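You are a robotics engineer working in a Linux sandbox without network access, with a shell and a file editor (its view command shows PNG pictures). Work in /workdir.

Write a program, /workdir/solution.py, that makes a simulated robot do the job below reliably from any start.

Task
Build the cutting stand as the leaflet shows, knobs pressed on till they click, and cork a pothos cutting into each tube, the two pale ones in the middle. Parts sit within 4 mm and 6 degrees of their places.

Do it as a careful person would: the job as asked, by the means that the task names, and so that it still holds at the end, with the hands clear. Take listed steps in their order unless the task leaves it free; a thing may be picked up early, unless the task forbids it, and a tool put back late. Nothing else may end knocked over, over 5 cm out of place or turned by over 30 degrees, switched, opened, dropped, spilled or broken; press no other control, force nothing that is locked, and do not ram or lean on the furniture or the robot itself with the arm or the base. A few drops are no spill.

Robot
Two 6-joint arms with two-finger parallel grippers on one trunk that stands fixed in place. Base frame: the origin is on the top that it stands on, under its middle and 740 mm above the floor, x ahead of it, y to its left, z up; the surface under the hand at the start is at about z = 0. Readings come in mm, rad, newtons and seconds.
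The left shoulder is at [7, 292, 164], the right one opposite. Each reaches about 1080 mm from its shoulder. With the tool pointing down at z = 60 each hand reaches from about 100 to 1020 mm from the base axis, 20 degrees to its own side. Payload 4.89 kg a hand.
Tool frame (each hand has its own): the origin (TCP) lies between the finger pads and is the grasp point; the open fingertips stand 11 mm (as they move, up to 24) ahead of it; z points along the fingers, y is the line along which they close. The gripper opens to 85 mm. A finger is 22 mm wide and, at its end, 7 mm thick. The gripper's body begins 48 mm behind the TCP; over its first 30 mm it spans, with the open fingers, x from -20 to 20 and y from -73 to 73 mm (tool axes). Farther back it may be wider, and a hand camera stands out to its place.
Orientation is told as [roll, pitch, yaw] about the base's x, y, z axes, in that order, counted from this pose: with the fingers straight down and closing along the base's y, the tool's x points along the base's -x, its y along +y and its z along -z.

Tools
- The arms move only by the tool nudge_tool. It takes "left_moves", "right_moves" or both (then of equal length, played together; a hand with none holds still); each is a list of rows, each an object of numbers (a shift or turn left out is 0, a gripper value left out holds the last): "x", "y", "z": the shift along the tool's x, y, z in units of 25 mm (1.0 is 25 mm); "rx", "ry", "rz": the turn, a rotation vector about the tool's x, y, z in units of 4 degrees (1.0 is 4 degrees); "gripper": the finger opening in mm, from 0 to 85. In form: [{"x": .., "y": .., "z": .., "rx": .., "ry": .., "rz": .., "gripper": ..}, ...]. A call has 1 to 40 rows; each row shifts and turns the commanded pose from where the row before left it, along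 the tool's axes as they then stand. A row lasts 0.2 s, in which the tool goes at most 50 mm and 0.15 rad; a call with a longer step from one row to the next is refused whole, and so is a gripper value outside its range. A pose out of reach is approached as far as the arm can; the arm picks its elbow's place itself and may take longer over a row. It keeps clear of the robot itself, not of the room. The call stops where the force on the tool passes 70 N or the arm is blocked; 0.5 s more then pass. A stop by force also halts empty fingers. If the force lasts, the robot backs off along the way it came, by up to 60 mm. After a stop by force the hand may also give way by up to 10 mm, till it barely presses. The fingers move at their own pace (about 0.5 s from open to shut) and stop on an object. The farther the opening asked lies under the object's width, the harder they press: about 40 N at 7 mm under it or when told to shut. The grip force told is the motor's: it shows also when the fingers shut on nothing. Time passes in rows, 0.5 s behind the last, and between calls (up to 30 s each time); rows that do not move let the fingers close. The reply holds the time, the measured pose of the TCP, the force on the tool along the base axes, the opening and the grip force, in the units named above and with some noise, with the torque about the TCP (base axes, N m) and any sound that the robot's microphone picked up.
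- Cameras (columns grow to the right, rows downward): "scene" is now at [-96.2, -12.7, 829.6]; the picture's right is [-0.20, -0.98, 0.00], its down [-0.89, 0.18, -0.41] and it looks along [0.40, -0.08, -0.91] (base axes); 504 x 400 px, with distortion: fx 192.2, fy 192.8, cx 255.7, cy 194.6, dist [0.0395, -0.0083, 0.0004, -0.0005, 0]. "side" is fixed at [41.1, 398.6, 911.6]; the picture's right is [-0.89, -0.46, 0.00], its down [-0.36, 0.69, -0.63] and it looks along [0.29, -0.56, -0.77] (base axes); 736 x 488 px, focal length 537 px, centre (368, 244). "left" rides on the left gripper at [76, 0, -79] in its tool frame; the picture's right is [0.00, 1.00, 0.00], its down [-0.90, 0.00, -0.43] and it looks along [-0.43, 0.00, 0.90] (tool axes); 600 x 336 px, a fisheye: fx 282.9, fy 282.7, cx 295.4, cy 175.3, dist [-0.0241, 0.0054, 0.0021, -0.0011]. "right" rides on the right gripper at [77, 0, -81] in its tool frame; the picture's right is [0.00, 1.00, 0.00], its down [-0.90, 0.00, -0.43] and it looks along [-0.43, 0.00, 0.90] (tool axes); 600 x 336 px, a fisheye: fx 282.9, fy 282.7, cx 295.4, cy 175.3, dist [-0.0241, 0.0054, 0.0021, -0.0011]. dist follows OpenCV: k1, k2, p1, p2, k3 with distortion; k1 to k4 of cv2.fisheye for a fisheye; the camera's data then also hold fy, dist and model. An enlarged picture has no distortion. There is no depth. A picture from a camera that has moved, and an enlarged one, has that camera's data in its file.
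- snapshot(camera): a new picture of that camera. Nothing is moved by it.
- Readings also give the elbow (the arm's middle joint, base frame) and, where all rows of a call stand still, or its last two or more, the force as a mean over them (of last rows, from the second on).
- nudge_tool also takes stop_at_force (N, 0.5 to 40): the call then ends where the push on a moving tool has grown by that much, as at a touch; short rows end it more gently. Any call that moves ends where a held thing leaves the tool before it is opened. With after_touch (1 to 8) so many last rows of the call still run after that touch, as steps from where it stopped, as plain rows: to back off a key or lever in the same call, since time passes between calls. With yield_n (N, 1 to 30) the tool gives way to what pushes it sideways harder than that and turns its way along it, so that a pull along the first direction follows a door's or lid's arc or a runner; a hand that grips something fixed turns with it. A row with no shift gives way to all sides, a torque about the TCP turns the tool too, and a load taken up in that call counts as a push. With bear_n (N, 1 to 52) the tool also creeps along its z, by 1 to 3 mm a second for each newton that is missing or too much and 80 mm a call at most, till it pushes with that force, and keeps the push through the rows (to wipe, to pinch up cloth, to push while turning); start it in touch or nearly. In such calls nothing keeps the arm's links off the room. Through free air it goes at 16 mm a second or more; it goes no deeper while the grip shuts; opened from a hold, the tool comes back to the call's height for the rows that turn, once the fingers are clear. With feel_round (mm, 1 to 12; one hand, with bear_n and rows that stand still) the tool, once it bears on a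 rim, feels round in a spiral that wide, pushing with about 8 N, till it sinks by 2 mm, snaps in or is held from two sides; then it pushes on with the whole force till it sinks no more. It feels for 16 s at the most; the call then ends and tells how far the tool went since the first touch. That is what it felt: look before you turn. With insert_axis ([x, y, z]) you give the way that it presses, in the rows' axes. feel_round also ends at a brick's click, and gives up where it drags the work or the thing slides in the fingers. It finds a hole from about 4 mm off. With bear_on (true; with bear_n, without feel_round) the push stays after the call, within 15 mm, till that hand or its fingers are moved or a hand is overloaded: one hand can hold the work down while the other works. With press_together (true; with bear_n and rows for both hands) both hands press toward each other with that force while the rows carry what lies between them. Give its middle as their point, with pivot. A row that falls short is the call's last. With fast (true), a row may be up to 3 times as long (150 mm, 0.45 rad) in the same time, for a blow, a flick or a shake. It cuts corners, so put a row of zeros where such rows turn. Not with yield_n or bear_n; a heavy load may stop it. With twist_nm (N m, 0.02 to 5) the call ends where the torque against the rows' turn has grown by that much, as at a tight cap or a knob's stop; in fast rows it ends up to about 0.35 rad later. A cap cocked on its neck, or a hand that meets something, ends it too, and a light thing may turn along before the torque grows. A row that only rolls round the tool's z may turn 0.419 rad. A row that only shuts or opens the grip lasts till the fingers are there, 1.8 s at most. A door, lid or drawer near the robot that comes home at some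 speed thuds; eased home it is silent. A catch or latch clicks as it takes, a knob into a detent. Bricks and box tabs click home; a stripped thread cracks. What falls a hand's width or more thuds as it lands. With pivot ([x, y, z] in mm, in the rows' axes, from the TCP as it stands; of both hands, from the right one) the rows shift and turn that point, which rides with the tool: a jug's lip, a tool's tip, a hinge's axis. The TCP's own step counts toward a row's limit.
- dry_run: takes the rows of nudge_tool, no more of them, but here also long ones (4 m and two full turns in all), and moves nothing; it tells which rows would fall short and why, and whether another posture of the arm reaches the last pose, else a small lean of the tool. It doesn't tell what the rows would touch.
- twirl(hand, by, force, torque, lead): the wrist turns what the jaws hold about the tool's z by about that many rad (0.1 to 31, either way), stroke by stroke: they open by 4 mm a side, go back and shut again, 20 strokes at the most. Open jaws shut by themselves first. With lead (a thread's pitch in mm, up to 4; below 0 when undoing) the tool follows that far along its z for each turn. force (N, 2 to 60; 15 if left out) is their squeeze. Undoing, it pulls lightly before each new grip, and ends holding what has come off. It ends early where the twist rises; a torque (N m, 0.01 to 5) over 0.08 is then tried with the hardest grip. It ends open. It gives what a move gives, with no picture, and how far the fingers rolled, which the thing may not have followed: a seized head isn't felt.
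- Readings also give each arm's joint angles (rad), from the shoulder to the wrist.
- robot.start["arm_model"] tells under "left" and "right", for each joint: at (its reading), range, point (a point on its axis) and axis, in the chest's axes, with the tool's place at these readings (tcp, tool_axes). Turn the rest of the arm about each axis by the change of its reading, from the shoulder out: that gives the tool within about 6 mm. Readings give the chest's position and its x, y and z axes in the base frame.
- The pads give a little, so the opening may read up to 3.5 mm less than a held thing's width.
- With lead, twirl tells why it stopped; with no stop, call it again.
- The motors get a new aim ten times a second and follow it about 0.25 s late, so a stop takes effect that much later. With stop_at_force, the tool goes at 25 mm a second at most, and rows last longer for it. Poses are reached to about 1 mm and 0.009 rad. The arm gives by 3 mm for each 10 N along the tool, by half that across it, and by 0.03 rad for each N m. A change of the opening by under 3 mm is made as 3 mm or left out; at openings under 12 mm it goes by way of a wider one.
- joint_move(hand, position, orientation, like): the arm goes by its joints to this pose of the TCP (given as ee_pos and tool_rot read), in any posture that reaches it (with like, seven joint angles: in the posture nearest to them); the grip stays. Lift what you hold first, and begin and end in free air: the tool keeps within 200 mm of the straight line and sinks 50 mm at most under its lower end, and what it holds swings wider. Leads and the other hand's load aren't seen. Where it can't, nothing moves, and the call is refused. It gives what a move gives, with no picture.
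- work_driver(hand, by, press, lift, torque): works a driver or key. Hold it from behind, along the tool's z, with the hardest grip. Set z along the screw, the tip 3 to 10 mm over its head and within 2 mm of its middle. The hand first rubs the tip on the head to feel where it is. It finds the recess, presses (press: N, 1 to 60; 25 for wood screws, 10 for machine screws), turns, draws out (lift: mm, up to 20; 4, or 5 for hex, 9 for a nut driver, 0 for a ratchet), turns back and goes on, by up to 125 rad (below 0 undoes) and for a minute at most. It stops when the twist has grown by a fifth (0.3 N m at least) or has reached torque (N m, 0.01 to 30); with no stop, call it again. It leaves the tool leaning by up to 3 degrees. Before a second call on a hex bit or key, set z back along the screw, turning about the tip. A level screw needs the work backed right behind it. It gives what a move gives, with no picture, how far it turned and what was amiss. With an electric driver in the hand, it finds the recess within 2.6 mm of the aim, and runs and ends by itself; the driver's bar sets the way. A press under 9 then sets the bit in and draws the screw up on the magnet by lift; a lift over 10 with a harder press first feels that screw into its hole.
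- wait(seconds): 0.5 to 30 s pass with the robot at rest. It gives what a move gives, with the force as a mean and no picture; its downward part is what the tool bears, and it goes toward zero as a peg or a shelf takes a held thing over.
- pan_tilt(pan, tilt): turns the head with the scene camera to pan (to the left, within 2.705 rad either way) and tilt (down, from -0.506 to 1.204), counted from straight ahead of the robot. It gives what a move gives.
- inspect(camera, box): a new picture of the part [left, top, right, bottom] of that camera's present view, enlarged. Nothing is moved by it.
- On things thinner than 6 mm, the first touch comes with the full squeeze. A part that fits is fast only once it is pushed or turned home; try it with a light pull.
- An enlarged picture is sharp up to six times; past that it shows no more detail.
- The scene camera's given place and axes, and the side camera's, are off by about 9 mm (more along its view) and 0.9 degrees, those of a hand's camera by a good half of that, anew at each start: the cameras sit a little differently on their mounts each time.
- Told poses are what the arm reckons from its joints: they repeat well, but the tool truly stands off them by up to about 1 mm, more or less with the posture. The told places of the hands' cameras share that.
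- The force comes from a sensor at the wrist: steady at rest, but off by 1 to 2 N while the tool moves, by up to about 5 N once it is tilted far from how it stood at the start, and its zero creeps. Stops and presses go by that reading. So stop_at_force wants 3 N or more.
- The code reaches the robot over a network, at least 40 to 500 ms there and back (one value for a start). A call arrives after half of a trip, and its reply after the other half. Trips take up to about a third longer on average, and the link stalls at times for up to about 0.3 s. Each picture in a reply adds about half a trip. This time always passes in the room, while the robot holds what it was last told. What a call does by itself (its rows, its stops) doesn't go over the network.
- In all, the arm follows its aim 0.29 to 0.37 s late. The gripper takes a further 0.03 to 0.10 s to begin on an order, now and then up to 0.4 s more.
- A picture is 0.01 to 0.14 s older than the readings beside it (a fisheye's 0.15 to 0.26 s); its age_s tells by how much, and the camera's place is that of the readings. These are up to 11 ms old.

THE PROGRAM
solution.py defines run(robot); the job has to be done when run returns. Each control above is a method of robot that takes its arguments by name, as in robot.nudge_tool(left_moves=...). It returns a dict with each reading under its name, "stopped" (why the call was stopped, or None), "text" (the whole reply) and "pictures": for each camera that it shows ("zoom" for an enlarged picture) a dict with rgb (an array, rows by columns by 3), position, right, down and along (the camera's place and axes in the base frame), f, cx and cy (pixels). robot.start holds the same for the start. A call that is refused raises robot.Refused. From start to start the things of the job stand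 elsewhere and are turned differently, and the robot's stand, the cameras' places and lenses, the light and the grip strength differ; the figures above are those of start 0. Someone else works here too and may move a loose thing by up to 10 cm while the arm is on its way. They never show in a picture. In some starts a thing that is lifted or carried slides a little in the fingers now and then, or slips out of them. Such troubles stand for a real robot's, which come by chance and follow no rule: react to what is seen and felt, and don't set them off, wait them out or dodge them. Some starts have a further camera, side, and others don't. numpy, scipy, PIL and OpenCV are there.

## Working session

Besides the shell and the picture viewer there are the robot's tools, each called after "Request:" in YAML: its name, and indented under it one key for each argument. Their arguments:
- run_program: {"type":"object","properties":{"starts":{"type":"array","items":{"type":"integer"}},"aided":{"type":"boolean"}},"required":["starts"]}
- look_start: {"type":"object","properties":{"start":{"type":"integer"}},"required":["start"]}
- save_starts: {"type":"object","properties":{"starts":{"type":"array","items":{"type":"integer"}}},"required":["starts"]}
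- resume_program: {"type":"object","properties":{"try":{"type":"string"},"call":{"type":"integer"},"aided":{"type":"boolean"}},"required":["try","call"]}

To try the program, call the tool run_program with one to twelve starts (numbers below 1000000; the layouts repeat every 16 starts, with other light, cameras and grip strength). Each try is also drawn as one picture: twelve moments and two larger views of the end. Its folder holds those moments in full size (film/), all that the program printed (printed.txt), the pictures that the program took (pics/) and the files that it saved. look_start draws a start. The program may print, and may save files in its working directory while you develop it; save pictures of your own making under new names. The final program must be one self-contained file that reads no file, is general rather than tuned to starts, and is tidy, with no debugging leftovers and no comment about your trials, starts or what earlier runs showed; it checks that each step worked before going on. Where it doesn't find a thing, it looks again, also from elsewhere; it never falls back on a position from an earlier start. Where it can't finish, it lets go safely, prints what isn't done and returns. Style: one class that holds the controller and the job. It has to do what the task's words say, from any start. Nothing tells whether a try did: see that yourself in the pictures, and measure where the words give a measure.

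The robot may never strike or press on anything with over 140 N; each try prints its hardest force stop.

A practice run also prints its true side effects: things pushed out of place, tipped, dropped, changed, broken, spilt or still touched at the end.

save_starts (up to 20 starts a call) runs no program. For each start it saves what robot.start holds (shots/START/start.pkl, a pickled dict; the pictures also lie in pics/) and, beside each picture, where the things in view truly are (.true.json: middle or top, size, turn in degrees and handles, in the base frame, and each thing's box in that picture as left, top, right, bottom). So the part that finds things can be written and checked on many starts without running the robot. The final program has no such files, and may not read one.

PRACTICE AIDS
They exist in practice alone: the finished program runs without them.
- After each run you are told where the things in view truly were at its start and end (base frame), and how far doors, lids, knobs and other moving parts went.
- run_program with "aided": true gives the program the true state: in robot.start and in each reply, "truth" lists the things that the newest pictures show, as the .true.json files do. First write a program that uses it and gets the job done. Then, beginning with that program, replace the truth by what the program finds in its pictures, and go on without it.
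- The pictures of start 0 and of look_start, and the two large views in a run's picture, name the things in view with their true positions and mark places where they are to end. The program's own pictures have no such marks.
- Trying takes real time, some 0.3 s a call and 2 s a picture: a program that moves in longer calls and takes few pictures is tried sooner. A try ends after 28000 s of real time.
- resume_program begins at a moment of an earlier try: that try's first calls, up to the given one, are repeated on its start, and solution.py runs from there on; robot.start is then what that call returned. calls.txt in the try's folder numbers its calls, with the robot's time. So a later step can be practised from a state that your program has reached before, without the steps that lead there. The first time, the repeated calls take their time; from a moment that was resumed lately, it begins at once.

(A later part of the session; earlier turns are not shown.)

```bash
cd /workdir && sed -n 421,900p solution.py
```

```text
def sighted(view, points, colour="green"):
    """The pixels of these points, and which of them the view shows; leaves hide what has another colour."""
    uv, depth = project(view, points)
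    seen = (sample(view.seen, uv) > 0) & (depth > 20) & (depth < sample(view.depth, uv / 3) + 4)
    return uv, seen if colour in ("green", "stem", "cork") else seen & (sample(tint(view, "stem"), uv) < 0.6)


def ramp(value, low, high):
    return np.clip((value - low) / (high - low), 0, 1)


def glass_maps(view):
    """Glass makes what lies behind it a little greener: a map of where that shows, and one that steps up at its edges."""
    r, g, b = np.moveaxis(cv2.GaussianBlur(view.rgb, (0, 0), 1.2), 2, 0)
    green, yellow = (g - r) / (g + 10), (g - b) / (g + 10)
    green -= np.median(np.append(green[(np.hypot(green, yellow) < 0.04) & (view.seen > 0)], 0))
    on_grey = ramp(green, 0.015, 0.035) * ramp(-green, -0.14, -0.1) * ramp(-np.abs(yellow - 0.02), -0.1, -0.06)
    on_wood = ramp(-green, 0.04, 0.06) * ramp(green, -0.17, -0.12)
    return {"glass": np.float32(on_grey + 0.4 * on_wood), "glaze": np.float32(0.6 * np.arcsinh(np.minimum(green, 0.07) / 0.04))}


def tint(view, name):
    """How well each pixel has this colour, from 0 to 1."""
    if "hue" not in view.maps:
        r, g, b = np.moveaxis(cv2.GaussianBlur(view.rgb, (0, 0), 0.6), 2, 0)
        light = (r + g + b) / 3
        view.maps["hue"] = np.degrees(np.arctan2(r - g, g - b))
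        view.maps["saturation"] = np.hypot(r - g, g - b) / (light + 3)
        grey = np.median(light[(view.maps["saturation"] < 0.08) & (view.seen > 0)].tolist() + [100])
        view.maps["paper"] = (ramp(light / grey, 0.95, 1.5) * ramp(-view.maps["saturation"], -0.2, -0.1)).astype(np.float32)
    if name == "stem" and name not in view.maps:
        view.maps[name] = cv2.dilate(tint(view, "green"), np.ones((3, 3), np.uint8))
    if name in ("glass", "glaze") and name not in view.maps:
        view.maps.update(glass_maps(view))
    if name not in view.maps:
        low, high, least, most = TINTS[name]
        hue, saturation = view.maps["hue"], view.maps["saturation"]
        view.maps[name] = (ramp(hue, low - 3, low + 3) * ramp(-hue, -high - 3, -high + 3)
                           * ramp(saturation / least, 0.7, 1.3) * ramp(-saturation / most, -1.1, -0.9)).astype(np.float32)
        if name == "brass":
            view.maps[name] = np.maximum(view.maps[name], ramp(view.rgb[..., :2].min(2), 215, 240))
    return view.maps[name]


def tint_at(views, name, points):
    """The mean of a colour's map at these points over the views that see them, and the number of those views."""
    total = count = 0
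    for view in views:
        uv, seen = sighted(view, points, name)
        total, count = total + seen * sample(tint(view, name), uv), count + seen.astype(np.float32)
    return total / np.maximum(count, 1), count


# ---------------------------------------------------------------- shapes and their edges

def brick(x, y, z):
    """The corners of a box, from its ranges along the three axes."""
    return np.array(list(itertools.product(x, y, z)), float)


def lathe(*profile, sides=32):
    """The corners of a convex turned body about z, from (z, radius) pairs."""
    a = np.arange(sides) * 2 * np.pi / sides
    return np.vstack([np.column_stack([r * np.cos(a), r * np.sin(a), z + 0 * a]) for z, r in profile])


def oblong(x, y, length, width, z, hole=False):
    """Points round a level rectangle, each with the direction that leads off the material."""
    marks = []
    for s in (-1, 1):
        marks += [(x + k, y + s * width / 2, z, 0, s, 0) for k in np.linspace(2 - length / 2, length / 2 - 2, int(length / 4) + 4)]
        marks += [(x + s * length / 2, y + k, z, s, 0, 0) for k in np.linspace(2 - width / 2, width / 2 - 2, int(width / 4) + 4)]
    return np.array(marks, float) * (1, 1, 1, *[-1 if hole else 1] * 3)


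def bore(x, y, diameter, z):
    """Points round a level round hole, each with the direction that leads off the material."""
    a = np.arange(24) * np.pi / 12
    out = np.column_stack([np.cos(a), np.sin(a), 0 * a])
    return np.hstack([(x, y, z) + out * diameter / 2, -out])


def outline(shape, T, view, spacing=4.0):
    """Points of the shape's outline as this view sees it, and the picture's direction out of the shape at each."""
    hulls, found = [], []
    for solid in shape.solids:
        corners = carry(T, solid)
        uv, depth = project(view, corners)
        if depth.min() < 20:
            return np.zeros((0, 3)), np.zeros((0, 2))
        order = cv2.convexHull(uv.astype(np.float32), returnPoints=False)[:, 0]
        sides = np.roll(uv[order], -1, 0) - uv[order]
        hulls.append((corners[order], uv[order], np.linalg.norm(sides, axis=1), unit(sides[:, ::-1] * (1, -1))))
    for k, (corners, uv, lengths, normals) in enumerate(hulls):
        ends = np.r_[0, np.cumsum(lengths)]
        marks = np.arange(spacing / 2, ends[-1], spacing)
        side = np.searchsorted(ends, marks) - 1
        share = ((marks - ends[side]) / lengths[side])[:, None]
        points = corners[side] + share * (np.roll(corners, -1, 0) - corners)[side]
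        at, keep = project(view, points)[0] + 2 * normals[side], np.ones(len(marks), bool)
        for _, uv2, _, normals2 in hulls[:k] + hulls[k + 1:]:
            keep &= np.einsum("ijk,jk->ij", at[:, None] - uv2, normals2).max(1) > 0.5
        found.append((points[keep], normals[side][keep]))
    return np.vstack([p for p, _ in found]), np.vstack([n for _, n in found])


def face_edges(shape, T, view):
    """Points of the edges of the shape's top face, and the picture's direction off the face at each."""
    points = carry(T, shape.edges[:, :3])
    along = np.cross(shape.edges[:, 3:], Z) @ T[:3, :3].T
    uv = project(view, points)[0]
    normals = unit(project(view, points + along)[0] - uv)[:, ::-1] * (1, -1)
    out = project(view, points + shape.edges[:, 3:] @ T[:3, :3].T)[0] - uv
    return points, normals * np.sign(np.sum(normals * out, 1))[:, None]


def edge_marks(shape, T, view, reach):
    """Searches the picture across each of the shape's edges, this many mm either way.

    Gives the points, their directions in the picture, where the edge was found and how distinct it is.
    """
    points, normals = face_edges(shape, T, view) if hasattr(shape, "edges") else outline(shape, T, view)
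    uv, depth = project(view, points)
    span = int(np.clip(reach * view.f / max(np.median(depth), 20), 2, 40)) if len(points) else 2
    steps = np.arange(-span - 4, span + 5)
    lines = uv[:, None] + steps[:, None] * normals[:, None]
    keep = sample(view.seen, lines[:, ::2]).all(1) & sighted(view, points, shape.tint)[1]
    points, normals, uv, lines = points[keep], normals[keep], uv[keep], lines[keep]
    colours, own = sample(view.rgb, lines), sample(tint(view, shape.tint), lines)
    if hasattr(shape, "edges"):
        change = colours[:, 5:-3] - colours[:, 3:-5]
        grey = change.mean(2, keepdims=True)
        slope = np.sqrt(grey[..., 0] ** 2 + 6 * np.sum((change - grey) ** 2, 2))
        light = colours.mean(2) + 12
        inner = ramp(light[:, :-8] / np.median(light[:, :3], axis=1, keepdims=True), 0.55, 0.85)
        merit = ramp(slope / light[:, :-8], 0.03, 0.3) * inner * (own[:, :-8] + own[:, 1:-7]) / 2
    else:
        chroma = colours - colours.mean(2, keepdims=True)
        chroma /= colours.mean(2, keepdims=True) + 12
        slope = np.linalg.norm(chroma[:, 5:-3] - chroma[:, 3:-5], axis=2)
        step = (own[:, :-8] + own[:, 1:-7] + own[:, 2:-6] - own[:, 6:-2] - own[:, 7:-1] - own[:, 8:]) / 3
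        merit = np.clip(step, 0, 1)
    merit = merit * (0.75 + 0.25 * slope / (slope.max(1, keepdims=True, initial=0) + 1e-6))
    best = np.argmax(merit * np.exp(-0.3 * (steps[4:-4] / span) ** 2), axis=1)
    rows = np.arange(len(best))
    near = np.clip(best[:, None] + np.arange(-2, 3), 0, 2 * span)
    weights = slope[rows[:, None], near] ** 3 + 1e-12
    offset = np.sum(weights * near, 1) / weights.sum(1) - span
    return SimpleNamespace(view=view, local=carry(np.linalg.inv(T), points), normals=normals,
                           found=uv + offset[:, None] * normals, weight=ramp(merit[rows, best], 0.15, 0.6))


def stem_marks(T, view, reach):
    """Searches the picture across a cutting's stem for its green middle line; gives what edge_marks gives."""
    local = np.outer(np.linspace(-19, -82, 22), Z)
    (uv, seen), depth = sighted(view, carry(T, local)), project(view, carry(T, local[10]))[1]
    normal, scale = unit(uv[-1] - uv[0])[::-1] * (1, -1), view.f / max(depth, 20)
    span, side = int(np.clip((reach + 2) * scale, 3, 60)), int(np.clip(5 * scale, 4, 30))
    steps = np.arange(-span - side, span + side + 1)
    lines = uv[:, None] + steps[:, None] * normal
    keep = seen & sample(view.seen, lines[:, side:-side:2]).all(1) & (np.linalg.norm(uv[-1] - uv[0]) > 15 * scale)
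    green = ndimage.gaussian_filter1d(sample(tint(view, "green"), lines[keep]), max(scale, 0.7), axis=1)
    ridge = green[:, side:-side] - np.maximum(green[:, :-2 * side], green[:, 2 * side:])
    best = np.argmax(ridge * np.exp(-0.3 * (steps[side:-side] / span) ** 2), axis=1)
    rows, near = np.arange(len(best))[:, None], best[:, None] + np.arange(2 * side + 1)
    weights = green[rows, near] ** 2 + 1e-9
    offset = np.sum(weights * steps[near], 1) / weights.sum(1)
    return SimpleNamespace(view=view, local=local[keep], normals=np.tile(normal, (len(best), 1)),
                           found=uv[keep] + offset[:, None] * normal, weight=ramp(ridge[rows[:, 0], best], 0.1, 0.4))


def glass_ridge(T, view, heights, reach):
    """How well a band of a tube's width stands out, at these heights along it and at each mm of shift across it.

    Gives that, and for each height the pixel, the picture's way across in pixels a mm, and whether it is in sight.
    """
    points = carry(T, np.outer(heights, Z))
    (uv, seen), depth = sighted(view, points, "glaze"), project(view, points)[1]
    across = np.outer(view.f / np.maximum(depth, 20), unit(uv[-1] - uv[0])[::-1] * (1, -1))
    lines = uv[:, None] + np.arange(-reach - 17, reach + 18)[:, None] * across[:, None]
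    glaze = ndimage.uniform_filter1d(sample(tint(view, "glaze"), lines), 5, axis=1)
    left, inner_left, inner_right, right = (glaze[:, k:k + 2 * reach + 1] for k in (2, 8, 26, 32))
    steps = np.clip([inner_left - left, inner_right - right], -0.7, 0.7)
    seen &= sample(view.seen, lines[:, reach:-reach or None:3]).all(1)
    return steps.min(0) * 0.7 + steps.max(0) * 0.3, uv, across, seen & (abs(T[:3, 2] @ unit(points.mean(0) - view.told[:3, 3])) < 0.93)


def tube_marks(T, view, reach):
    """Searches the picture across a tube for its middle line; gives what edge_marks gives."""
    heights = np.arange(10, 140, 3)
    ridge, uv, across, seen = glass_ridge(T, view, heights, reach)
    ridge = ndimage.uniform_filter1d(ridge * seen[:, None], 3, axis=0)
    weights = np.exp(20 * (ridge - ridge.max(1, keepdims=True)))
    found = uv + across * (weights @ np.arange(-reach, reach + 1) / weights.sum(1))[:, None]
    return SimpleNamespace(view=view, local=np.outer(heights, Z)[seen], normals=unit(across[seen]), found=found[seen],
                           weight=ramp(ridge.max(1), 0.15, 0.45)[seen])


def mark_errors(marks, T):
    """Each mark's error in pixels, and its change with a twist of the shape and with one of the camera."""
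    C, points = camera(marks.view), carry(T, marks.local)
    local = (points - C[:3, 3]) @ C[:3, :3]
    error = np.sum((marks.found - project(marks.view, points)[0]) * marks.normals, 1)
    slant = np.sum(marks.normals * local[:, :2], 1) / local[:, 2]
    change = np.column_stack([marks.normals, -slant]) * (marks.view.f / local[:, [2]])
    world = change @ C[:3, :3].T
    return (error, np.hstack([world, np.cross(points - T[:3, 3], world)]), -np.hstack([change, np.cross(local, change)]))


def twisted(T, twist):
    return pose(T[:3, 3] + twist[:3], Rotation.from_rotvec(twist[3:]).as_matrix() @ T[:3, :3])


def trust(error, weight):
    """Weights that leave out stray edges."""
    width = max(1.0, 1.8 * np.median(np.abs(error[weight > 0.3]))) if np.any(weight > 0.3) else 1.0
    return weight / (1 + (error / width) ** 2) ** 2


ON_TOP = np.eye(6)[:, [0, 1, 5]]
FREE = np.eye(6)
FIXED = FREE[:, :0]


def twist_between(A, B):
    return np.r_[B[:3, 3] - A[:3, 3], Rotation.from_matrix(B[:3, :3] @ A[:3, :3].T).as_rotvec()]


def fit(shape, T, views, freedom, reaches=(8, 4, 2), line=None, firmness=0.0, anchor=None):
    """Moves the pose, along the twists in the columns of freedom, till the shape's edges lie on the pictures'.

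    line finds the marks of a middle line. A spring of this firmness draws the pose to the anchor, or to where it began.
    Gives the pose and the share of the edges in sight that agree with it; -1 if hardly any is in sight.
    """
    anchor = T if anchor is None else anchor
    spring, damping = (freedom.T * np.repeat(weights, 3) for weights in ((firmness, 50 ** 2 * firmness), (0.05, 30)))
    for reach in reaches:
        marks = [edge_marks(shape, T, view, reach) for view in views if shape]
        marks += [line(T, view, reach) for view in views if line]
        weight = np.concatenate([m.weight for m in marks] + [np.zeros(0)])
        if np.sum(weight) < 6:
            return T, 0.0 if len(weight) > 12 else -1.0
        for _ in range(4):
            error, change, _ = map(np.concatenate, zip(*(mark_errors(m, T) for m in marks)))
            change = change @ freedom
            weighted = change.T * trust(error, weight)
            pull = weighted @ error - spring @ twist_between(anchor, T)
            T = twisted(T, freedom @ np.linalg.solve(weighted @ change + (spring + damping) @ freedom, pull))
    pixel = np.concatenate([project(m.view, carry(T, m.local))[1] / m.view.f for m in marks])
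    return T, float(np.mean((weight > 0.3) & (np.abs(error) < 1.2 + 0.5 / pixel)))


def calibrate(eye, views, things, reaches=(10, 6, 4, 2.5, 2)):
    """Finds how the camera truly sits on its mount, from flat (shape, pose) things seen in several of its views.

    Gives the things' poses.
    """
    poses, size = [T for _, T in things], 6 + 3 * len(things)
    belief = np.diag([1 / 4 ** 2] * 2 + [1 / 9 ** 2] + [1 / 0.008 ** 2] * 3 + [1e-3] * (size - 6)) * 10
    for reach in reaches:
        marks = [(k, edge_marks(shape, poses[k], view, reach)) for k, (shape, _) in enumerate(things) for view in views]
        weight = np.concatenate([m.weight for _, m in marks])
        for _ in range(4):
            errors, changes = [], []
            for k, m in marks:
                error, of_thing, of_camera = mark_errors(m, poses[k])
                change = np.zeros((len(error), size))
                change[:, :6], change[:, 6 + 3 * k:9 + 3 * k] = of_camera, of_thing @ ON_TOP
                errors.append(error)
                changes.append(change)
            error, change = np.concatenate(errors), np.vstack(changes)
            weighted = change.T * trust(error, weight)
            now = np.r_[eye.fix[:3, 3], Rotation.from_matrix(eye.fix[:3, :3]).as_rotvec(), np.zeros(size - 6)]
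            step = np.linalg.solve(weighted @ change + belief, weighted @ error - belief @ now)
            eye.fix = eye.fix @ twisted(np.eye(4), step[:6])
            poses = [twisted(T, ON_TOP @ step[6 + 3 * k:9 + 3 * k]) for k, T in enumerate(poses)]
    return poses


# ---------------------------------------------------------------- the parts

def stencil(solids, z, bores=()):
    """Points (x, y, z, weight) that count for the solids' plan, and against a band round it and the bores in it."""
    low = np.vstack(solids).min(0)[:2] - 12
    size = np.ceil(np.vstack(solids).max(0)[:2] + 12 - low).astype(int)
    plan = np.zeros(size[::-1], np.uint8)
    for solid in solids:
        cv2.fillConvexPoly(plan, cv2.convexHull(np.round(solid[:, :2] - low).astype(np.int32)), 1)
    for x, diameter in bores:
        cv2.circle(plan, tuple(np.round((x, 0) - low).astype(int)), int(diameter / 2), 0, -1)
    inside = np.exp(-ndimage.distance_transform_edt(plan) / 15) * plan
    outside = (ndimage.distance_transform_edt(1 - plan) < 10) * (1 - plan)
    weight = (inside / inside.sum() - outside / outside.sum())
    rows, columns = np.nonzero(weight)
    return np.column_stack([columns + low[0], rows + low[1], z + 0 * rows, weight[rows, columns]])


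def board(colour, length, width, heights, bores, slots=()):
    """A level board with holes in a row. Its x runs along it; z = 0 is the top that it stands on."""
    solids, top = [brick((-length / 2, length / 2), (-width / 2, width / 2), heights)], heights[1]
    edges = [oblong(0, 0, length, width, top)] + [bore(x, 0, diameter, top) for x, diameter in bores]
    edges += [oblong(x, 0, 12.4, 26.4, top, hole=True) for x in slots]
    return SimpleNamespace(tint=colour, solids=solids, edges=np.vstack(edges),
                           rests=[SimpleNamespace(pose=np.eye(4), period=180, probe=stencil(solids, top, bores))])


def loose(colour, solids, rests):
    """A small part, with the ways it can lie: (turn, height of its origin, degrees after which it looks the same)."""
    ways = []
    for axes, height, period in rests:
        T = pose(height * Z, axes)
        lying = [carry(T, solid) for solid in solids]
        ways.append(SimpleNamespace(pose=T, period=period, probe=stencil(lying, 0.7 * np.vstack(lying)[:, 2].max())))
    return SimpleNamespace(tint=colour, solids=solids, rests=ways)


def boxes(shape, T):
    """The shape's solids as obstacles."""
    blocks = []
    for solid in shape.solids:
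        half = np.ptp(solid, axis=0) / 2
        rounding = 0.7 * half.min() * (len(solid) > 8)
        blocks.append(block(T @ pose(solid.min(0) + half), half - rounding, rounding))
    return blocks


SOCKETS = (-99.0, -33.0, 33.0, 99.0)
POSTS = (-155.0, 155.0)
RACK_HOLES = (-84.0, -28.0, 28.0, 84.0)
HOLDER_HOLES, HOLDER_HEIGHT = (-108.0, -36.0, 36.0, 108.0), 102

PLINTH = board("walnut", 360, 90, (0, 28), [(x, 26.3) for x in SOCKETS], POSTS)
RAIL = board("walnut", 350, 46, (0, 15), [(x, 26.8) for x in SOCKETS] + [(x, 11.1) for x in POSTS])
RACK = loose("pine", [brick((-115, 115), (-35, 35), (0, 42))], [(np.eye(3), 0, 180)])
HOLDER = loose("pine", [brick((-150, 150), (-22, 22), (90, 102)), brick((-150, 150), (-35, 35), (0, 8)),
                        brick((-150, -138), (-22, 22), (8, 90)), brick((138, 150), (-22, 22), (8, 90))],
               [(np.eye(3), 0, 180)])

# An upright's origin is the middle of the shoulder round its tenon; z runs to the pin.
UPRIGHT = loose("beech", [brick((-9, 9), (-18, 18), (0, 85)), brick((-5.8, 5.8), (-12.8, 12.8), (-16, 0)),
                          lathe((85, 5), (107, 5), (111, 3.5))],
                [(turn(Y, 90), 9, 360), (turn(X, 90), 18, 360)])
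# A knob's origin is the mouth of its bore.
KNOB = loose("brass", [lathe((0, 10), (14, 11.4), (23, 10))], [(np.eye(3), 0, 1)])
TUBE = SimpleNamespace(tint="glaze", solids=[lathe((0, 6.5), (2, 10.5), (7, 12.5), (145, 12.5))])
SQUARE_END = SimpleNamespace(solids=[lathe((0, 12.5), (145, 12.5))])
# A cutting's origin is the underside of its cork's head; z runs to the leaves.
CORK = SimpleNamespace(tint="cork", solids=[lathe((0, 13.5), (15.5, 13.5)), lathe((0, 9.2), (-7.5, 9.2), (-13.5, 7.5))])
HEAD = SimpleNamespace(tint="cork", solids=CORK.solids[:1])

# The leaflet leans back on its stand. Its origin is the middle of the sheet's foot; x runs level to the back.
LEAFLET_SLOPE = np.array([np.sin(np.radians(30)), 0, np.cos(np.radians(30))])
LEAFLET = SimpleNamespace(tint="paper", rests=[SimpleNamespace(pose=np.eye(4), period=360, probe=np.array(
    [(x, y, 0, np.sign(x) / 280) for x in (-8, -4, 4, 8) for y in range(-207, 210, 6)]
    + [(*(z / LEAFLET_SLOPE[2] * LEAFLET_SLOPE + x * X + s * (210 - y) * Y), np.sign(y) / 60)
       for z in (20, 50, 80) for x in range(-6, 7, 3) for s in (-1, 1) for y in (-8, 5)]))])


def leaflet_blocks(T):
    sheet = pose(153 * LEAFLET_SLOPE - 3 * X, axes_along(LEAFLET_SLOPE))
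    return [block(T @ sheet, (1, 210, 153), 4), block(T @ pose((170, 0, 132)), (20, 60, 132)), block(T @ pose(95 * X), (95, 210, 4))]


def other_kit_blocks(T):
    """A second leaflet, and the parts of its kit, which lie before it and to its left."""
    return leaflet_blocks(T) + [block(T @ pose((-165, 150, 0)), (170, 330, 22)), block(T @ pose((-150, 300, 0)), (150, 200, 130))]


def grasp_set(width, rolls, tilt, point, past, cost, far_camera=0.0, spares=(11, 4.5)):
    """Ways to take a part across this width, each from all the rolls about the part's z.

    The tool leans by tilt from the part's -z and its fingertips end so far past the point. Having the camera on
    the part's upper side costs far_camera, and opening the fingers by little costs something too.
    """
    toward, ways = turn(Y, -tilt) @ -Z, []
    for side, spare in itertools.product((1, -1), spares):
        G = pose(point + (past - fingertip(width)) * toward, np.column_stack([np.cross(side * Y, toward), side * Y, toward]))
        ways.append(SimpleNamespace(poses=np.stack([flat_pose(0, 0, 0, roll) @ G for roll in rolls]), width=width,
                                    opening=width + 2 * spare, cost=cost + far_camera * (side < 0) + 0.3 * (spare < 8), seats=True))
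    return ways


def for_moving(ways):
    """The same ways, marked as serving only to lay the part elsewhere."""
    return [SimpleNamespace(**{**vars(way), "seats": False}) for way in ways]


def round_grasps(width, top):
    """Ways to take the last 18 mm of a round part."""
    options = ((0, 13, 0), (20, 9.5, 0.2), (40, 7.5, 0.5), (60, 7, 0.8), (75, 8, 0.9), (90, 9.5, 1))
    return [way for tilt, past, cost in options for way in grasp_set(width, ALL_ROUND, tilt, (top - 5) * Z, past, cost, 0.2)]


def end_grasps(length):
    """Ways to take a short round part by its two ends."""
    ways = grasp_set(length, [0], 0, 0 * Z, 7, 1.3)
    for way in ways:
        way.poses = np.stack([pose(length / 2 * Z, turn(Z, roll) @ turn(X, 90)) @ way.poses[0] for roll in ALL_ROUND])
    return for_moving(ways)


def pushes(opening):
    """The way in which nearly shut fingers come down behind the origin, to push it along x; each pose has its cost."""
    slants, poses, costs = [(0, 0), *itertools.product((20, 38, 55), range(0, 360, 90))], [], []
    for (lean, heading), yaw, back, under in itertools.product(slants, range(0, 360, 90), (16, 22, 29, 38, 52), (8.5, 3)):
        T = pose(-back * X, turn(Z, heading) @ turn(Y, lean) @ turn(Z, yaw) @ FINGERS_DOWN) @ pose(-fingertip(opening) * Z)
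        poses.append(shifted(T, -(under + lowest(T[None], pad_balls(opening))) * Z))
        costs.append(back / 50 + 0.3 * (under < 5))
    return SimpleNamespace(poses=np.stack(poses), cost=np.array(costs), width=opening, opening=opening)


def filling(solids):
    """Balls that fill the solids."""
    balls = []
    for solid in solids:
        low, high = solid.min(0), solid.max(0)
        radius = (high - low).min() / 2
        rows = [np.linspace(a + radius, b - radius, int(np.ceil((b - a) / radius / 2 - 0.01))) for a, b in zip(low, high)]
        balls += [(*centre, radius) for centre in itertools.product(*rows)]
    return np.array(balls)


def cutting_blocks(T):
    """Cork, plug, stem, stalks and leaves; a cutting that lies has its widest leaves spread level."""
    rods = ((6, 9.5, 13.5), (-6, -4, 9.2), (-86, -13, 2.5), (16, 40, 5), (60, 73, 23 + 9 * ramp(T[2, 2], 0.3, 0.6)))
    return [rod(carry(T, a * Z), carry(T, b * Z), radius) for a, b, radius in rods]


def kind(shape, count=1, grasps=(), rolls=(0, 180), entry=0, closing=(), balls=None, rests=None):
    """A sort of thing: how many there are, how it is taken, and by which turns about its z it looks the same.

    entry is how deep it goes into its seat; the fingers close on it in steps, so far under its width.
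    """
    return SimpleNamespace(shape=shape, count=count, grasps=grasps, entry=entry, closing=closing,
                           rolls=np.stack([flat_pose(0, 0, 0, roll) for roll in rolls]),
                           rests=rests or [rest.pose for rest in shape.rests],
                           balls=filling(shape.solids) if balls is None else np.array(balls, float))


ALL_ROUND = range(0, 360, 15)
UPRIGHT_GRASPS = [
    way for tilt, cost in ((50, 0.2), (60, 0), (72, 0), (90, 0.1)) for height, extra in ((52, 0), (66, 0.1))
    for width, rolls, half in ((36, (0, 180), 9), (18, (90, 270), 14))
    for way in grasp_set(width, rolls, tilt, height * Z, half - 2.5 - 11 * np.cos(np.radians(tilt)), cost + extra, 0.6)]
UPRIGHT_GRASPS += for_moving([
    way for tilt in (70, 90, 110) for width, rolls, height, half in (
        (36, (0, 180), 14, 9), (18, (90, 270), 14, 14), (25.6, (0, 180), -11, 9), (10, ALL_ROUND, 100, 9))
    for way in grasp_set(width, rolls, tilt, height * Z, half - 2.5 - 11 * abs(np.cos(np.radians(tilt))), 0.8 + 0.3 * (half < 10))])
TUBE_GRASPS = round_grasps(25, 145) + for_moving([
    way for tilt, past in ((65, 5), (90, 9), (115, 5)) for height in (16, 55, 95)
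    for way in grasp_set(25, ALL_ROUND, tilt, height * Z, past, 1.3)])
RAIL_GRASPS = [
    way for tilt in (0, 15, 30) for x in (0, -16, 16, -66, 66)
    for way in grasp_set(46, (0, 180), tilt, (x, 0, 2.5 + 11 * np.sin(np.radians(tilt))), 0, tilt / 60 + abs(x) / 80)]
HOLDER_GRASPS = [
    way for tilt in (0, 25) for x in (0, -72, 72, -132, 132)
    for way in grasp_set(44, (0, 180), tilt, (x, 0, 88 + 11 * np.sin(np.radians(tilt))), 0, tilt / 60 + abs(x) / 200)]
KNOB_GRASPS = round_grasps(24, 24) + end_grasps(23) + [
    way for tilt, height, past, cost in ((60, 16, 5, 1.1), (45, 16, 3.5, 1.2), (135, 7, 3.5, 1.5))
    for way in grasp_set(24, ALL_ROUND, tilt, height * Z, past, cost)]
CUTTING_GRASPS = [
    way for tilt, cost in ((55, 0.5), (62, 0.1), (68, 0), (78, 0), (90, 0.1), (105, 0.6), (120, 0.7), (135, 0.8), (150, 0.9))
    for past, shallow in ((10.5, 0), (8, 0.1), (4.5, 0.8))
    for way in grasp_set(27, ALL_ROUND, tilt, 8 * Z, past, cost + shallow, 0.5)]
# Where a cork's head rests on a board, the fingers take it higher up.
CUTTING_GRASPS += [way for tilt, height, past, cost in ((90, 12.7, 9, 0.5), (80, 14, 8, 0.7), (68, 14.5, 6.5, 0.9))
                   for way in grasp_set(27, ALL_ROUND, tilt, height * Z, past, cost, 0.3)]
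PUSHES = pushes(3)
COLUMN = np.array([(0, 0, 0, 22), (0, 0, 45, 40), (0, 0, 90, 65), (0, 0, 170, 60)], float)  # a hand from above, at any turn
CUTTING_BALLS = [(0, 0, 7.5, 13.5), (0, 0, -6, 9), (0, 0, 26, 6), (0, 0, 48, 16), (0, 0, 68, 23),
                 *((0, 0, z, 2.5) for z in range(-86, -15, 7))]

KINDS = {
    "plinth": kind(PLINTH), "rack": kind(RACK),
    "holder": kind(HOLDER, 1, HOLDER_GRASPS, closing=[5], balls=[
        (x, y, z, 5) for x in range(-145, 146, 29) for y, z in ((-30, 5), (30, 5), (-17, 97), (17, 97))]
        + [(x, y, z, 5) for x in (-145, 145) for y in (-17, 0, 17) for z in (5, 30, 60)]),
    "upright": kind(UPRIGHT, 2, UPRIGHT_GRASPS, entry=16, closing=[8]),
```

```bash
cd /workdir && sed -n 901,1350p solution.py
```

```text
    "rail": kind(RAIL, 1, RAIL_GRASPS, entry=26, closing=[8]),
    "knob": kind(KNOB, 2, KNOB_GRASPS, ALL_ROUND, entry=11, closing=[8], rests=[np.eye(4), pose(12 * Z, turn(Y, 90))]),
    "tube": kind(TUBE, 4, TUBE_GRASPS, ALL_ROUND, entry=118, closing=[5], rests=[pose(12.5 * Z, turn(Y, 90))]),
    # A cork is soft: the fingers stop at the first step at which they feel it.
    "cutting": kind(CORK, 4, CUTTING_GRASPS, ALL_ROUND, entry=88, closing=[-6, -3, 0.2, 3.5], balls=CUTTING_BALLS,
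                    rests=[pose(17 * Z, turn(Y, 83)), pose(48 * Z, turn(Y, 112))]),
}

# The leaflet's steps: the sort of part, its seat on the plinth and, of a cutting, its shade.
STEPS = ([("upright", pose((x, 0, 28)), None) for x in POSTS[::-1]] + [("rail", pose(113 * Z), None)]
         + [("knob", pose((x, 0, 128)), None) for x in POSTS] + [("tube", pose((x, 0, 10)), None) for x in SOCKETS]
         + [("cutting", pose((x, 0, 155)), shade) for x, shade in zip(SOCKETS[::-1], ("dark", "pale", "pale", "dark"))])


# ---------------------------------------------------------------- finding things

TABLE = ((-110, 760), (-640, 520))
CELL = 3.0


def ground(area, z=0.0):
    """The points of a level grid over the area, as rows along x by columns along y."""
    x, y = np.meshgrid(np.arange(*area[0], CELL), np.arange(*area[1], CELL), indexing="ij")
    return np.stack([x, y, z + 0 * x], axis=2)


CELLS = ground(TABLE, 18)[::7, ::7].reshape(-1, 3)


def around(place, radius):
    return (place[0] - radius, place[0] + radius), (place[1] - radius, place[1] + radius)


def unseen_share(views):
    """For each of the top's cells, how likely these views would have missed a thing there."""
    return 0.4 ** sum((sighted(view, CELLS)[1] for view in views), np.zeros(len(CELLS)))


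def matches(shape, views, area=TABLE, turns=None, height=0.0, count=1):
    """The poses in which the shape best explains its colour in the views, as (score, pose), best first."""
    found = []
    for rest in shape.rests:
        probe = rest.probe
        extent = np.linalg.norm(probe[:, :2], axis=1).max()
        margin = int(extent / CELL) + 1
        wider = [(low - margin * CELL, high + margin * CELL) for low, high in area]
        maps = {z: tint_at(views, shape.tint, ground(wider, z + height))[0].astype(np.float32) for z in set(probe[:, 2])}
        step = min(np.degrees(5 / extent), 10)
        best, best_turn = -np.ones(next(iter(maps.values())).shape), 0
        for degrees in np.arange(*((0, rest.period) if turns is None else turns), step):
            cells = np.round(probe[:, :2] @ turn(Z, degrees)[:2, :2].T / CELL).astype(int) + margin
            score = 0
            for z, colour in maps.items():
                level = probe[:, 2] == z
                kernel = np.bincount(cells[level] @ (2 * margin + 1, 1), probe[level, 3], (2 * margin + 1) ** 2)
                score = score + cv2.filter2D(colour, -1, kernel.reshape(2 * margin + 1, -1), borderType=cv2.BORDER_CONSTANT)
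            best, best_turn = np.maximum(best, score), np.where(score > best, degrees, best_turn)
        best, best_turn = best[margin:-margin, margin:-margin], best_turn[margin:-margin, margin:-margin]
        peaks = np.argwhere(best == ndimage.maximum_filter(best, 9))
        for i, j in sorted(peaks, key=lambda at: -best[tuple(at)])[:4 * count]:
            T = flat_pose(area[0][0] + CELL * i, area[1][0] + CELL * j, height, best_turn[i, j]) @ rest.pose
            found.append((float(best[i, j]), T))
    return distinct(shape, found)[:count]


def middle_of(shape, T):
    return carry(T, (shape.solids[0].min(0) + shape.solids[0].max(0)) / 2) if hasattr(shape, "solids") else T[:3, 3]


def fit_part(shape, T, views, reaches=(8, 4, 2)):
    """As fit, for a thing that stands on the top; a loose part that doesn't fit so may rest on something else."""
    T, share = fit(shape, T, views, ON_TOP, reaches, firmness=1.5)
    if 0.1 < share < 0.75 and any(shape is part for part in (UPRIGHT, RAIL, KNOB)):
        raised, better = fit(shape, T, views, FREE[:, :3] if shape is KNOB else FREE, (14, 10, 6, 4, 2.5), firmness=0.5)
        if better > share + 0.15 and carry(raised, np.vstack(shape.solids))[:, 2].min() > -3:
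            return raised, better
    return T, share


def locate(shape, views, count=1, heights=(0,), **search):
    """The best fitting poses of the shape, as (share of its edges that agree, pose), best first."""
    found = [T for z in heights for score, T in matches(shape, views, height=z, count=count + 3, **search) if score > 0.12]
    return distinct(shape, [fit_part(shape, T, views, (14, 8, 4, 2.5))[::-1] for T in found])


def distinct(shape, found):
    kept = []
    for score, T in sorted(found, key=lambda match: -match[0]):
        if all(np.linalg.norm(middle_of(shape, T) - middle_of(shape, better)) > 22 for _, better in kept):
            kept.append((score, T))
    return kept


def directions(count):
    """Unit vectors spread evenly over the sphere."""
    z = 1 - (2 * np.arange(count) + 1) / count
    a = np.arange(count) * np.pi * (3 - np.sqrt(5))
    return np.column_stack([np.sqrt(1 - z * z) * np.cos(a), np.sqrt(1 - z * z) * np.sin(a), z])


def read(volume, corner, spacing, points):
    """The values of a grid of cubes at these points."""
    cells = np.clip(np.round((points - corner) / spacing).astype(int), 0, np.array(volume.shape) - 1)
    return volume[cells[..., 0], cells[..., 1], cells[..., 2]]


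def rod_freedom(T):
    return np.column_stack([FREE[:, :3], np.vstack([np.zeros((3, 2)), T[:3, :2]])])


def other_way_up(T, length):
    return T @ pose(length * Z, turn(X, 180))


def bore_seen(T, views):
    """How surely the views show the rim of a knob's bore at T's origin; below zero if they show a plain face."""
    total = 0
    for view in views:
        uv, seen = sighted(view, carry(T, lathe(*((0, r) for r in (3, 3.8, 4.6, 5.4, 7, 7.8)), sides=16)), "brass")
        light = np.log(sample(view.rgb, uv).mean(1) + 10).reshape(6, 16)
        rim = np.median(light[4:].min(0) - light[:4].min(0))
        facing = T[:3, 2] @ unit(T[:3, 3] - view.told[:3, 3])
        total += ramp(facing, 0.25, 0.6) * ramp(seen.mean(), 0.6, 1) * (ramp(rim, 0, 0.24) - 0.5)
    return total


def fit_knob(T, views):
    """As fit_part, for a knob in any attitude."""
    attitudes = [np.eye(3)] + [turn(Z, yaw) @ turn(Y, 90) for yaw in range(0, 180, 30)]
    fits = [fit_part(KNOB, pose(middle_of(KNOB, T), axes) @ pose(-11.5 * Z), views) for axes in attitudes]
    T, share = max(fits, key=lambda found: found[1] + 0.06 * found[0][2, 2])
    return max((T, other_way_up(T, 23)), key=lambda T: bore_seen(T, views)), share


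def roundness(T, view):
    """How much better the tube's rounded bottom than a square end fits the view at T's origin."""
    light = cv2.GaussianBlur(np.log(view.rgb.mean(2) + 10), (0, 0), 0.8)
    shifts, strengths = np.array(list(itertools.product(np.arange(-3, 3.1, 0.5), [0], np.arange(-7, 7.1, 0.5)))), []
    T = pose(T[:3, 3], axes_along(T[:3, 2], np.cross(T[:3, 2], view.told[:3, 2])))
    for shape in (TUBE, SQUARE_END):
        points, normals = outline(shape, T, view, 1.5)
        end = (points - T[:3, 3]) @ T[:3, 2] < 12
        uv, normals = project(view, points[end] + (shifts @ T[:3, :3].T)[:, None])[0], normals[end]
        step = np.abs(sample(light, uv + 1.5 * normals) - sample(light, uv - 1.5 * normals))
        strengths.append(np.minimum(step / 0.06, 1).mean(1).max() if end.any() else 0)
    return strengths[0] - strengths[1]


def fit_tube(T, views):
    """The pose that lays a tube on the views, and how well they agree with it, from 0 to 1."""
    heights = np.arange(-60, 206)
    window = np.r_[np.full(10, -1.5), np.full(10, 2), np.ones(126), np.full(10, 2), np.full(10, -1.5)] / 166
    for reach in (12, 7, 4):
        T, _ = fit(None, T, views, rod_freedom(T), [reach] * 2, tube_marks, 0.3)
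        ridges = [glass_ridge(T, view, heights, 1) for view in views]
        along = sum(np.maximum(ridge.max(1), 0) * seen for ridge, _, _, seen in ridges) / (sum(seen for *_, seen in ridges) + 0.7)
        score = np.correlate(along, window)
        T = T @ pose((score.argmax() - 50) * Z)
    return T, float(min(2.2 * score.max(), 1))


def tube_at_rest(T):
    """Sets a tube that nearly stands upright, and one that nearly lies on the top level."""
    middle, axis = middle_of(TUBE, T), T[:3, 2]
    if abs(axis[2]) > 0.99:
        axis = Z
    elif abs(axis[2]) < 0.12 and middle[2] < 17:
        middle[2], axis = 12.5, axis * (1, 1, 0)
    return pose(middle, axes_along(axis)) @ pose(-72.5 * Z)


def tube_matches(views, area):
    """Poses of a rod of glass with none round it, in any attitude, as (score, pose), best first."""
    wider, spacing = [(low - 80, high + 80) for low, high in area], 2 * CELL
    layers = [tint_at(views, "glass", ground(wider, z)[::2, ::2]) for z in np.arange(0, 290, spacing)]
    glass = ndimage.uniform_filter(np.stack([value ** 2 * count / (count + 1) * (count > 1) for value, count in layers], 2), 2)
    glass -= 0.8 * ndimage.uniform_filter(glass, 9)
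    corner, ways, found = np.array([wider[0][0], wider[1][0], 0]) - CELL, directions(1200)[:610], []
    for cell in np.argsort(-glass, axis=None)[:3000:2]:
        middle = corner + spacing * np.array(np.unravel_index(cell, glass.shape))
        way = ways[middle[2] - 72 * ways[:, 2] > -8]
        score = np.sqrt(np.maximum(read(glass, corner, spacing, middle + way[:, None] * np.arange(-66, 67, 11)[:, None]), 0)).mean(1)
        if len(way):
            found.append((float(score.max()), pose(middle, axes_along(way[score.argmax()])) @ pose(-72.5 * Z)))
    return distinct(TUBE, found)


def find_tubes(views, area):
    """The tubes in the area, as (agreement, pose), best first."""
    fits = [fit_tube(T, views) for _, T in tube_matches(views, area)[:24]]
    return distinct(TUBE, [(share, tube_at_rest(T)) for T, share in fits])


def cutting_matches(views, area, top=125):
    """Poses where a cork has a thin green stem on one side and leaves on the other, as (score, pose), best first."""
    wider = [(low - 90, high + 90) for low, high in area]
    levels, corner = np.arange(0, top + 90, CELL), np.array([wider[0][0], wider[1][0], 0])

    def volume(name):
        layers = [tint_at(views, name, ground(wider, z)) for z in levels]
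        return np.stack([value ** 2 * count / (count + 0.5) * (count > 1) for value, count in layers], 2).astype(np.float32)

    green, cork = volume("stem"), ndimage.uniform_filter(volume("cork"), 5)
    leafy, thick = ndimage.maximum_filter(ndimage.uniform_filter(green, 3), 7), ndimage.uniform_filter(green, 5)
    thin = ndimage.maximum_filter(np.minimum(green, 2 * (green - thick)), 2)
    likely = (cork > 0.3) & (ndimage.maximum_filter(green, 21) > 0.3)
    likely[1::2] = likely[:, 1::2] = likely[:, :, 1::2] = likely[:, :, :2] = likely[:, :, levels > top] = False
    ways, found = directions(1500), []
    for middle in corner + CELL * np.argwhere(likely):
        way = ways[middle[2] - 90 * ways[:, 2] > -6]
        stem = read(thin, corner, CELL, middle - way[:, None] * np.arange(24, 86, 6)[:, None]).mean(1)
        leaves = read(leafy, corner, CELL, middle + way[:, None] * np.arange(30, 76, 15)[:, None]).mean(1)
        score = np.maximum(stem, 0) * (0.3 + leaves) * read(cork, corner, CELL, middle[None])
        found.append((float(score.max()), pose(middle - 3 * way[score.argmax()], axes_along(way[score.argmax()]))))
    return distinct(CORK, [match for match in found if match[0] > 0.02])


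def leafiness(T, views):
    """How surely there is green where the cutting's leaves should be."""
    rings = np.stack([lathe((z, 0), (z, 7), (z, 14), (z, 21), sides=12) for z in (48, 62)])
    value, count = tint_at(views, "green", carry(T, rings))
    return float(np.mean((value * (count > 0)).max(1))) if count.any() else 0.5


def stem_share(T, views):
    """How much of the stem's line is green in these views."""
    stem = [stem_marks(T, view, 1) for view in views]
    error, weight = np.concatenate([mark_errors(m, T)[0] for m in stem]), np.concatenate([m.weight for m in stem])
    return float((np.sum(weight * (np.abs(error) < 6)) + 1) / (len(weight) + 3))


def fit_cutting(T, views, firmness=0.0):
    """The pose that lays the cork's outline and the stem on the views, and how well all agrees, from 0 to 1."""
    anchor = T
    for reach in (8, 5, 3, 2):
        T, _ = fit(CORK, T, views, rod_freedom(T), [reach], stem_marks, firmness, anchor)
    inside = tint_at(views, "cork", carry(T, lathe((-6, 5), (4, 9), (12, 9), sides=6)))[0].mean()
    edges = max(fit(CORK, T, views, FIXED, [2])[1], 0)
    return T, float(np.sqrt(stem_share(T, views) * inside * (0.4 + 0.6 * edges) * min(1, 0.1 + 1.2 * leafiness(T, views))))


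def fit_stem(T, views):
    """As fit_cutting, by the stem alone, for a cutting whose cork the fingers hide; every view that shows it must agree."""
    T, _ = fit(None, T, views, np.kron(np.eye(2), T[:3, :2]), (14, 10, 6, 4, 2), stem_marks, 3.0)
    shares = sorted(stem_share(T, [view]) for view in views)
    return T, float(np.mean(shares) * shares[len(shares) > 2])


def fit_corked(T, views):
    """As fit_cutting, for a cutting whose cork is in a hole or perched on its rim, with its stem out of sight."""
    fits = [fit(HEAD, shifted(T, height * Z), views, FREE[:, :3], (5, 3, 2), firmness=3.0) for height in (0, 6.5, 13)]
    T, edges = max(fits[:1] + [found for found in fits if found[0][2, 3] > T[2, 3] + 5],
                   key=lambda found: found[1] + 0.1 * ramp(found[0][2, 3] - T[2, 3], 5, 9))
    inside = tint_at(views, "cork", carry(T, lathe((5, 7), (11, 7), sides=6)))[0].mean()
    return T, float(np.sqrt(inside * (0.3 + 0.7 * max(edges, 0))) * leafiness(T, views))


def same_cutting(A, B):
    """Whether two poses lean on the same cork or the same stem."""
    off = A[:3, 3] - B[:3, 3] + 6 * (A[:3, 2] - B[:3, 2])
    stem = carry(np.linalg.inv(B) @ A, np.outer((-30, -55, -80), Z))
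    astray = np.linalg.norm(stem - np.outer(np.clip(stem[:, 2], -95, 60), Z), axis=1)
    return np.linalg.norm(off * (1, 1, 0.6)) < (19 if angle_between(A[:3, 2], B[:3, 2]) > 35 else 24) or np.median(astray) < 9


def find_cuttings(views, area, holes, known):
    """The cuttings in the area or in the holes, but for those at the known poses, as (agreement, pose), best first."""
    kept = [(1, T) for T in known]
    fits = [fit_cutting(T, views)[::-1] for _, T in cutting_matches(views, area)[:32]]
    fits += [fit_corked(T, views)[::-1] for T in holes if tint_at(views, "green", carry(T, 50 * Z))[1] > 1]
    for score, T in sorted(fits, key=lambda match: -match[0]):
        if score > 0.4 and not any(same_cutting(T, better) for _, better in kept):
            kept.append((score, T))
    return kept[len(known):]


def shade_of(T, views):
    """Whether the cutting is dark or pale, by the hue of its stem and its leaves."""
    local = np.vstack([np.outer(np.arange(-80, -20, 0.5), Z), lathe((45, 4), (55, 10), (55, 20), (70, 10), sides=12)])
    hues = [[-18.0]]
    for view in views:
        uv, seen = sighted(view, carry(T, local))
        green = seen & (sample(tint(view, "green"), uv) > 0.8)
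        hues.append(sample(view.maps["hue"], uv)[green])
    return "dark" if np.mean(np.concatenate(hues) < -16) > 0.5 else "pale"


def find_walls(views, farthest):
    """The blocks of the walls behind and to the right of the top, from their brown skirting."""
    brown, count = tint_at(views, "skirting", ground(((100, 900), (-850, 500))))

    def first(seen, brown, start, step):
        band = np.sum(brown * seen, 1) > 0.4 * np.maximum(np.sum(seen, 1), 12)
        return start + step * np.argmax(band)

    back = first(count[180:, 110:] > 0, brown[180:, 110:], 640, CELL)
    right = first(count[:150, 110::-1].T > 0, brown[:150, 110::-1].T, -520, -CELL)
    return wall_blocks(min(back, farthest), min(right, -535))


# ---------------------------------------------------------------- the robot at work

APPROACH, HOVER = 50, 14

# An arm at rest is folded on its own side, or swung inward where its shoulder's housing would be in the way.
FOLDED = {hand: np.array([swing, -0.45, 1.25, 0.8, np.pi / 2, 0]) for hand, swing in zip(HANDS, (-0.5, 0.3))}
SWUNG_IN = np.array([1.1, -0.1, 1.0, 2.1, np.pi / 2, 0])


class CuttingStand:
    """The controller of both arms, and the job."""

    def __init__(self, robot):
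        self.robot, self.state = robot, robot.start
        self.arms = {hand: make_arm(hand, robot.start) for hand in HANDS}
        self.aim = {hand: self.tool(hand) for hand in HANDS}
        self.opening = {hand: 85.0 for hand in HANDS}
        self.load = {hand: np.zeros((0, 4)) for hand in HANDS}
        self.mount = {hand: np.linalg.inv(self.tool(hand)) @ told_camera(robot.start["pictures"][hand]) for hand in HANDS}
        self.eye = {hand: SimpleNamespace(fix=np.eye(4), cast=None) for hand in HANDS}
        self.blocks = {"trunk": trunk_blocks(self.arms.values()), "guard": guard_blocks(self.arms.values()),
                       "top": [block(pose(-500 * Z), (3000, 3000, 500))], "walls": wall_blocks(),
                       "unseen": [block(pose((510, 0, 0)), (220, 900, 200)), block(pose((680, 0, 0)), (70, 900, 268))]}
        self.rest = dict(FOLDED)
        self.random = np.random.default_rng(0)
        self.things, self.numbers, self.unseen = [], itertools.count(), np.ones(len(CELLS))
        self.last_seen, self.lost = {sort: [] for sort in KINDS}, []
        self.plinth = self.holder = self.rack = self.examined = None
        self.failures, self.bumps, self.clicks, self.holder_shift = [], {hand: [] for hand in HANDS}, 0, np.zeros(3)

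    # ------------------------------------------------------------ moving

    def tool(self, hand):
        axes = Rotation.from_euler("xyz", self.state[hand + "_tool_rot"]).as_matrix() @ FINGERS_DOWN
        return pose(self.state[hand + "_ee_pos"], axes)

    def width(self, hand):
        return self.state[hand + "_grip_width"]

    def joints(self, hand):
        return joints_for(self.arms[hand], self.aim[hand][None])[0][0]

    def squeezes(self, hand):
        return self.state[hand + "_finger_force"] > 0.6

    def holds(self, hand):
        """Whether the fingers press on something; they are given a moment to settle before the answer is no."""
        if not self.squeezes(hand):
            self.settle(hand)
        return self.squeezes(hand)

    def send(self, hand, poses, opening=None, **options):
        """Plays tool poses, one a row. Returns why the robot stopped early, or None."""
        stopped = None
        while len(poses) and not stopped:
            poses = in_rows([self.aim[hand], *poses])
            now, poses = poses[:40], poses[40:]
            rows = [row_between(A, B) for A, B in zip([self.aim[hand], *now], now)]
            if opening is not None:
                rows[0]["gripper"] = self.opening[hand] = float(opening)
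            self.state = self.robot.nudge_tool(**{hand + "_moves": rows}, **options)
            tool, stopped, opening = self.tool(hand), self.state["stopped"], None
            self.clicks += "heard:" in self.state["text"] and "snap" in self.state["text"]
            off, twist = apart(now[-1], tool)
            if not stopped and off > 2.5 and "out of reach" in self.state["text"]:
                stopped = "out of reach"
                self.bumps[hand].append(joints_for(self.arms[hand], now[-1:])[0][0])
            self.aim[hand] = tool if stopped or off > 2.5 or twist > 1.2 else now[-1].copy()
            if stopped and "left the tool" in stopped and self.squeezes(hand):
                passed = np.argmin([sum(apart(T, tool)) for T in now])
                poses, stopped = np.concatenate([now[max(passed, 1):], poses]), None
        return stopped

    def slide(self, hand, goal, speed=150, **options):
        """Moves the tool on a straight line, at this speed in mm a second."""
        way, twist = apart(self.aim[hand], goal)
        rows = int(np.ceil(max(way / (0.2 * speed), twist / 7, 1)))
        return self.send(hand, between(self.aim[hand], goal, np.arange(1, rows + 1) / rows), **options)

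    def grip(self, hand, opening):
        self.send(hand, [self.aim[hand]], opening)

    def settle(self, hand):
        self.send(hand, [self.aim[hand]] * 2)

    def obstacles(self, without=()):
        return [b for name, blocks in self.blocks.items() if name not in without for b in blocks]

    def obstacles_for(self, hand, without=()):
        """What a hand has to keep clear of while the other arm is at rest."""
        return self.obstacles(without) + self.arm_blocks(other(hand), self.rest[other(hand)])

    def arm_blocks(self, hand, Q):
        T, joints = arm_at(self.arms[hand], Q[None])
        blocks = [rod(a[0], b[0], radius + 20) for a, b, radius, _ in arm_rods(self.arms[hand], joints)]
        blocks += ball_blocks(T[0], self.load[hand][::len(self.load[hand]) // 12 + 1], 25)
        return blocks + [block(T[0] @ pose((20, 0, -65)), (70, 65, 85), 25)]

    def clearance(self, hand, Q, balls, blocks):
        """How far the arm and the balls on its tool stay from the blocks and the arm, for each row of joint angles."""
        T, joints = arm_at(self.arms[hand], Q)
        rods = arm_rods(self.arms[hand], joints)
        (centres, radii), at = arm_balls(rods), placed_balls(T, balls)
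        upper, wrist = rods[0][3] + rods[1][3], rods[-1][3]
        least = np.minimum(gap(at, balls[:, 3], blocks), gap(centres[:, upper:], radii[upper:] + 8, blocks))
        foreign = [b for b in blocks if not any(b is own for own in self.blocks["trunk"] + self.blocks["guard"])]
        for shoulder in ((centres[:, :upper], radii[:upper] + 8), keel_balls(self.arms[hand], joints)):
            least = np.minimum(least, 5 * gap(*shoulder, foreign))
        least = np.minimum(least, rod_gap(at, balls[:, 3], *rods[3][:3]) - 3)
        for a, b, radius, _ in rods[:2]:
            least = np.minimum(least, rod_gap(at, balls[:, 3], a, b, radius + 23))
            least = np.minimum(least, rod_gap(centres[:, -wrist:], radii[-wrist:], a, b, radius + 33))
        for bump in self.bumps[hand]:
            least = np.minimum(least, 10 * joint_span(Q, bump) - 50)
        return least

    def room_at(self, hand, T, balls, blocks):
        """The clearance at each of the tool poses; far below zero where a pose is out of reach."""
        Q, reached = joints_for(self.arms[hand], T)
        room = np.full(len(T), -1e3)
        if reached.any():
            room[reached] = self.clearance(hand, Q[reached], balls, blocks)
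        return room

    def route(self, hand, goal, opening, tries, care=1.0):
        """Joint angles, closely spaced, along a free way to the goal pose; None if no way is found.

        Away from its ends, the way keeps more and more clear of all that is known, and high over what isn't.
        """
        arm, ends = self.arms[hand], np.stack([self.aim[hand], goal])
        (first, last), (_, reached) = joints_for(arm, ends)
        balls = np.vstack([pad_balls(opening), hand_balls(opening), self.load[hand]])
        blocks = self.obstacles() + self.arm_blocks(other(hand), self.joints(other(hand)))
        rooms, heights = self.clearance(hand, np.stack([first, last]), balls, blocks), lowest(ends, balls)

        def free_part(a, b):
            Q = np.linspace(a, b, int(joint_span(a, b)) + 2)
            T = arm_at(arm, Q)[0]
            off = np.linalg.norm(T[:, None, :3, 3] - ends[:, :3, 3], axis=2)
            free = self.clearance(hand, Q, balls, blocks) >= np.minimum(25 * care, (rooms + 0.1 * care * off).min(1)) - 1.5
            free &= lowest(T, balls) >= care * np.minimum(140, (heights + 0.25 * off).min(1) - 15)
            free &= np.abs(joints_for(arm, T)[0] - Q).max(1) < 0.01
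            return Q[:np.argmin([*free, False])]

        def waypoint(turns, corner):
            """Above the ends at first; then near the corner, or on the way from it to a posture with the hand high."""
            T = arm_at(arm, corner[None])[0]
            by = (60, 140, 260)[turns] * Z if turns < 3 else self.random.uniform((-120, -120, -20), (120, 120, 160))
            (near,), (fine,) = joints_for(arm, shifted(T, by))
            high = self.random.uniform((-0.6, -0.4, 0.9, 0.8, 1.2, -2), (1.2, 0.5, 2.0, 2.2, 1.9, 2))
```

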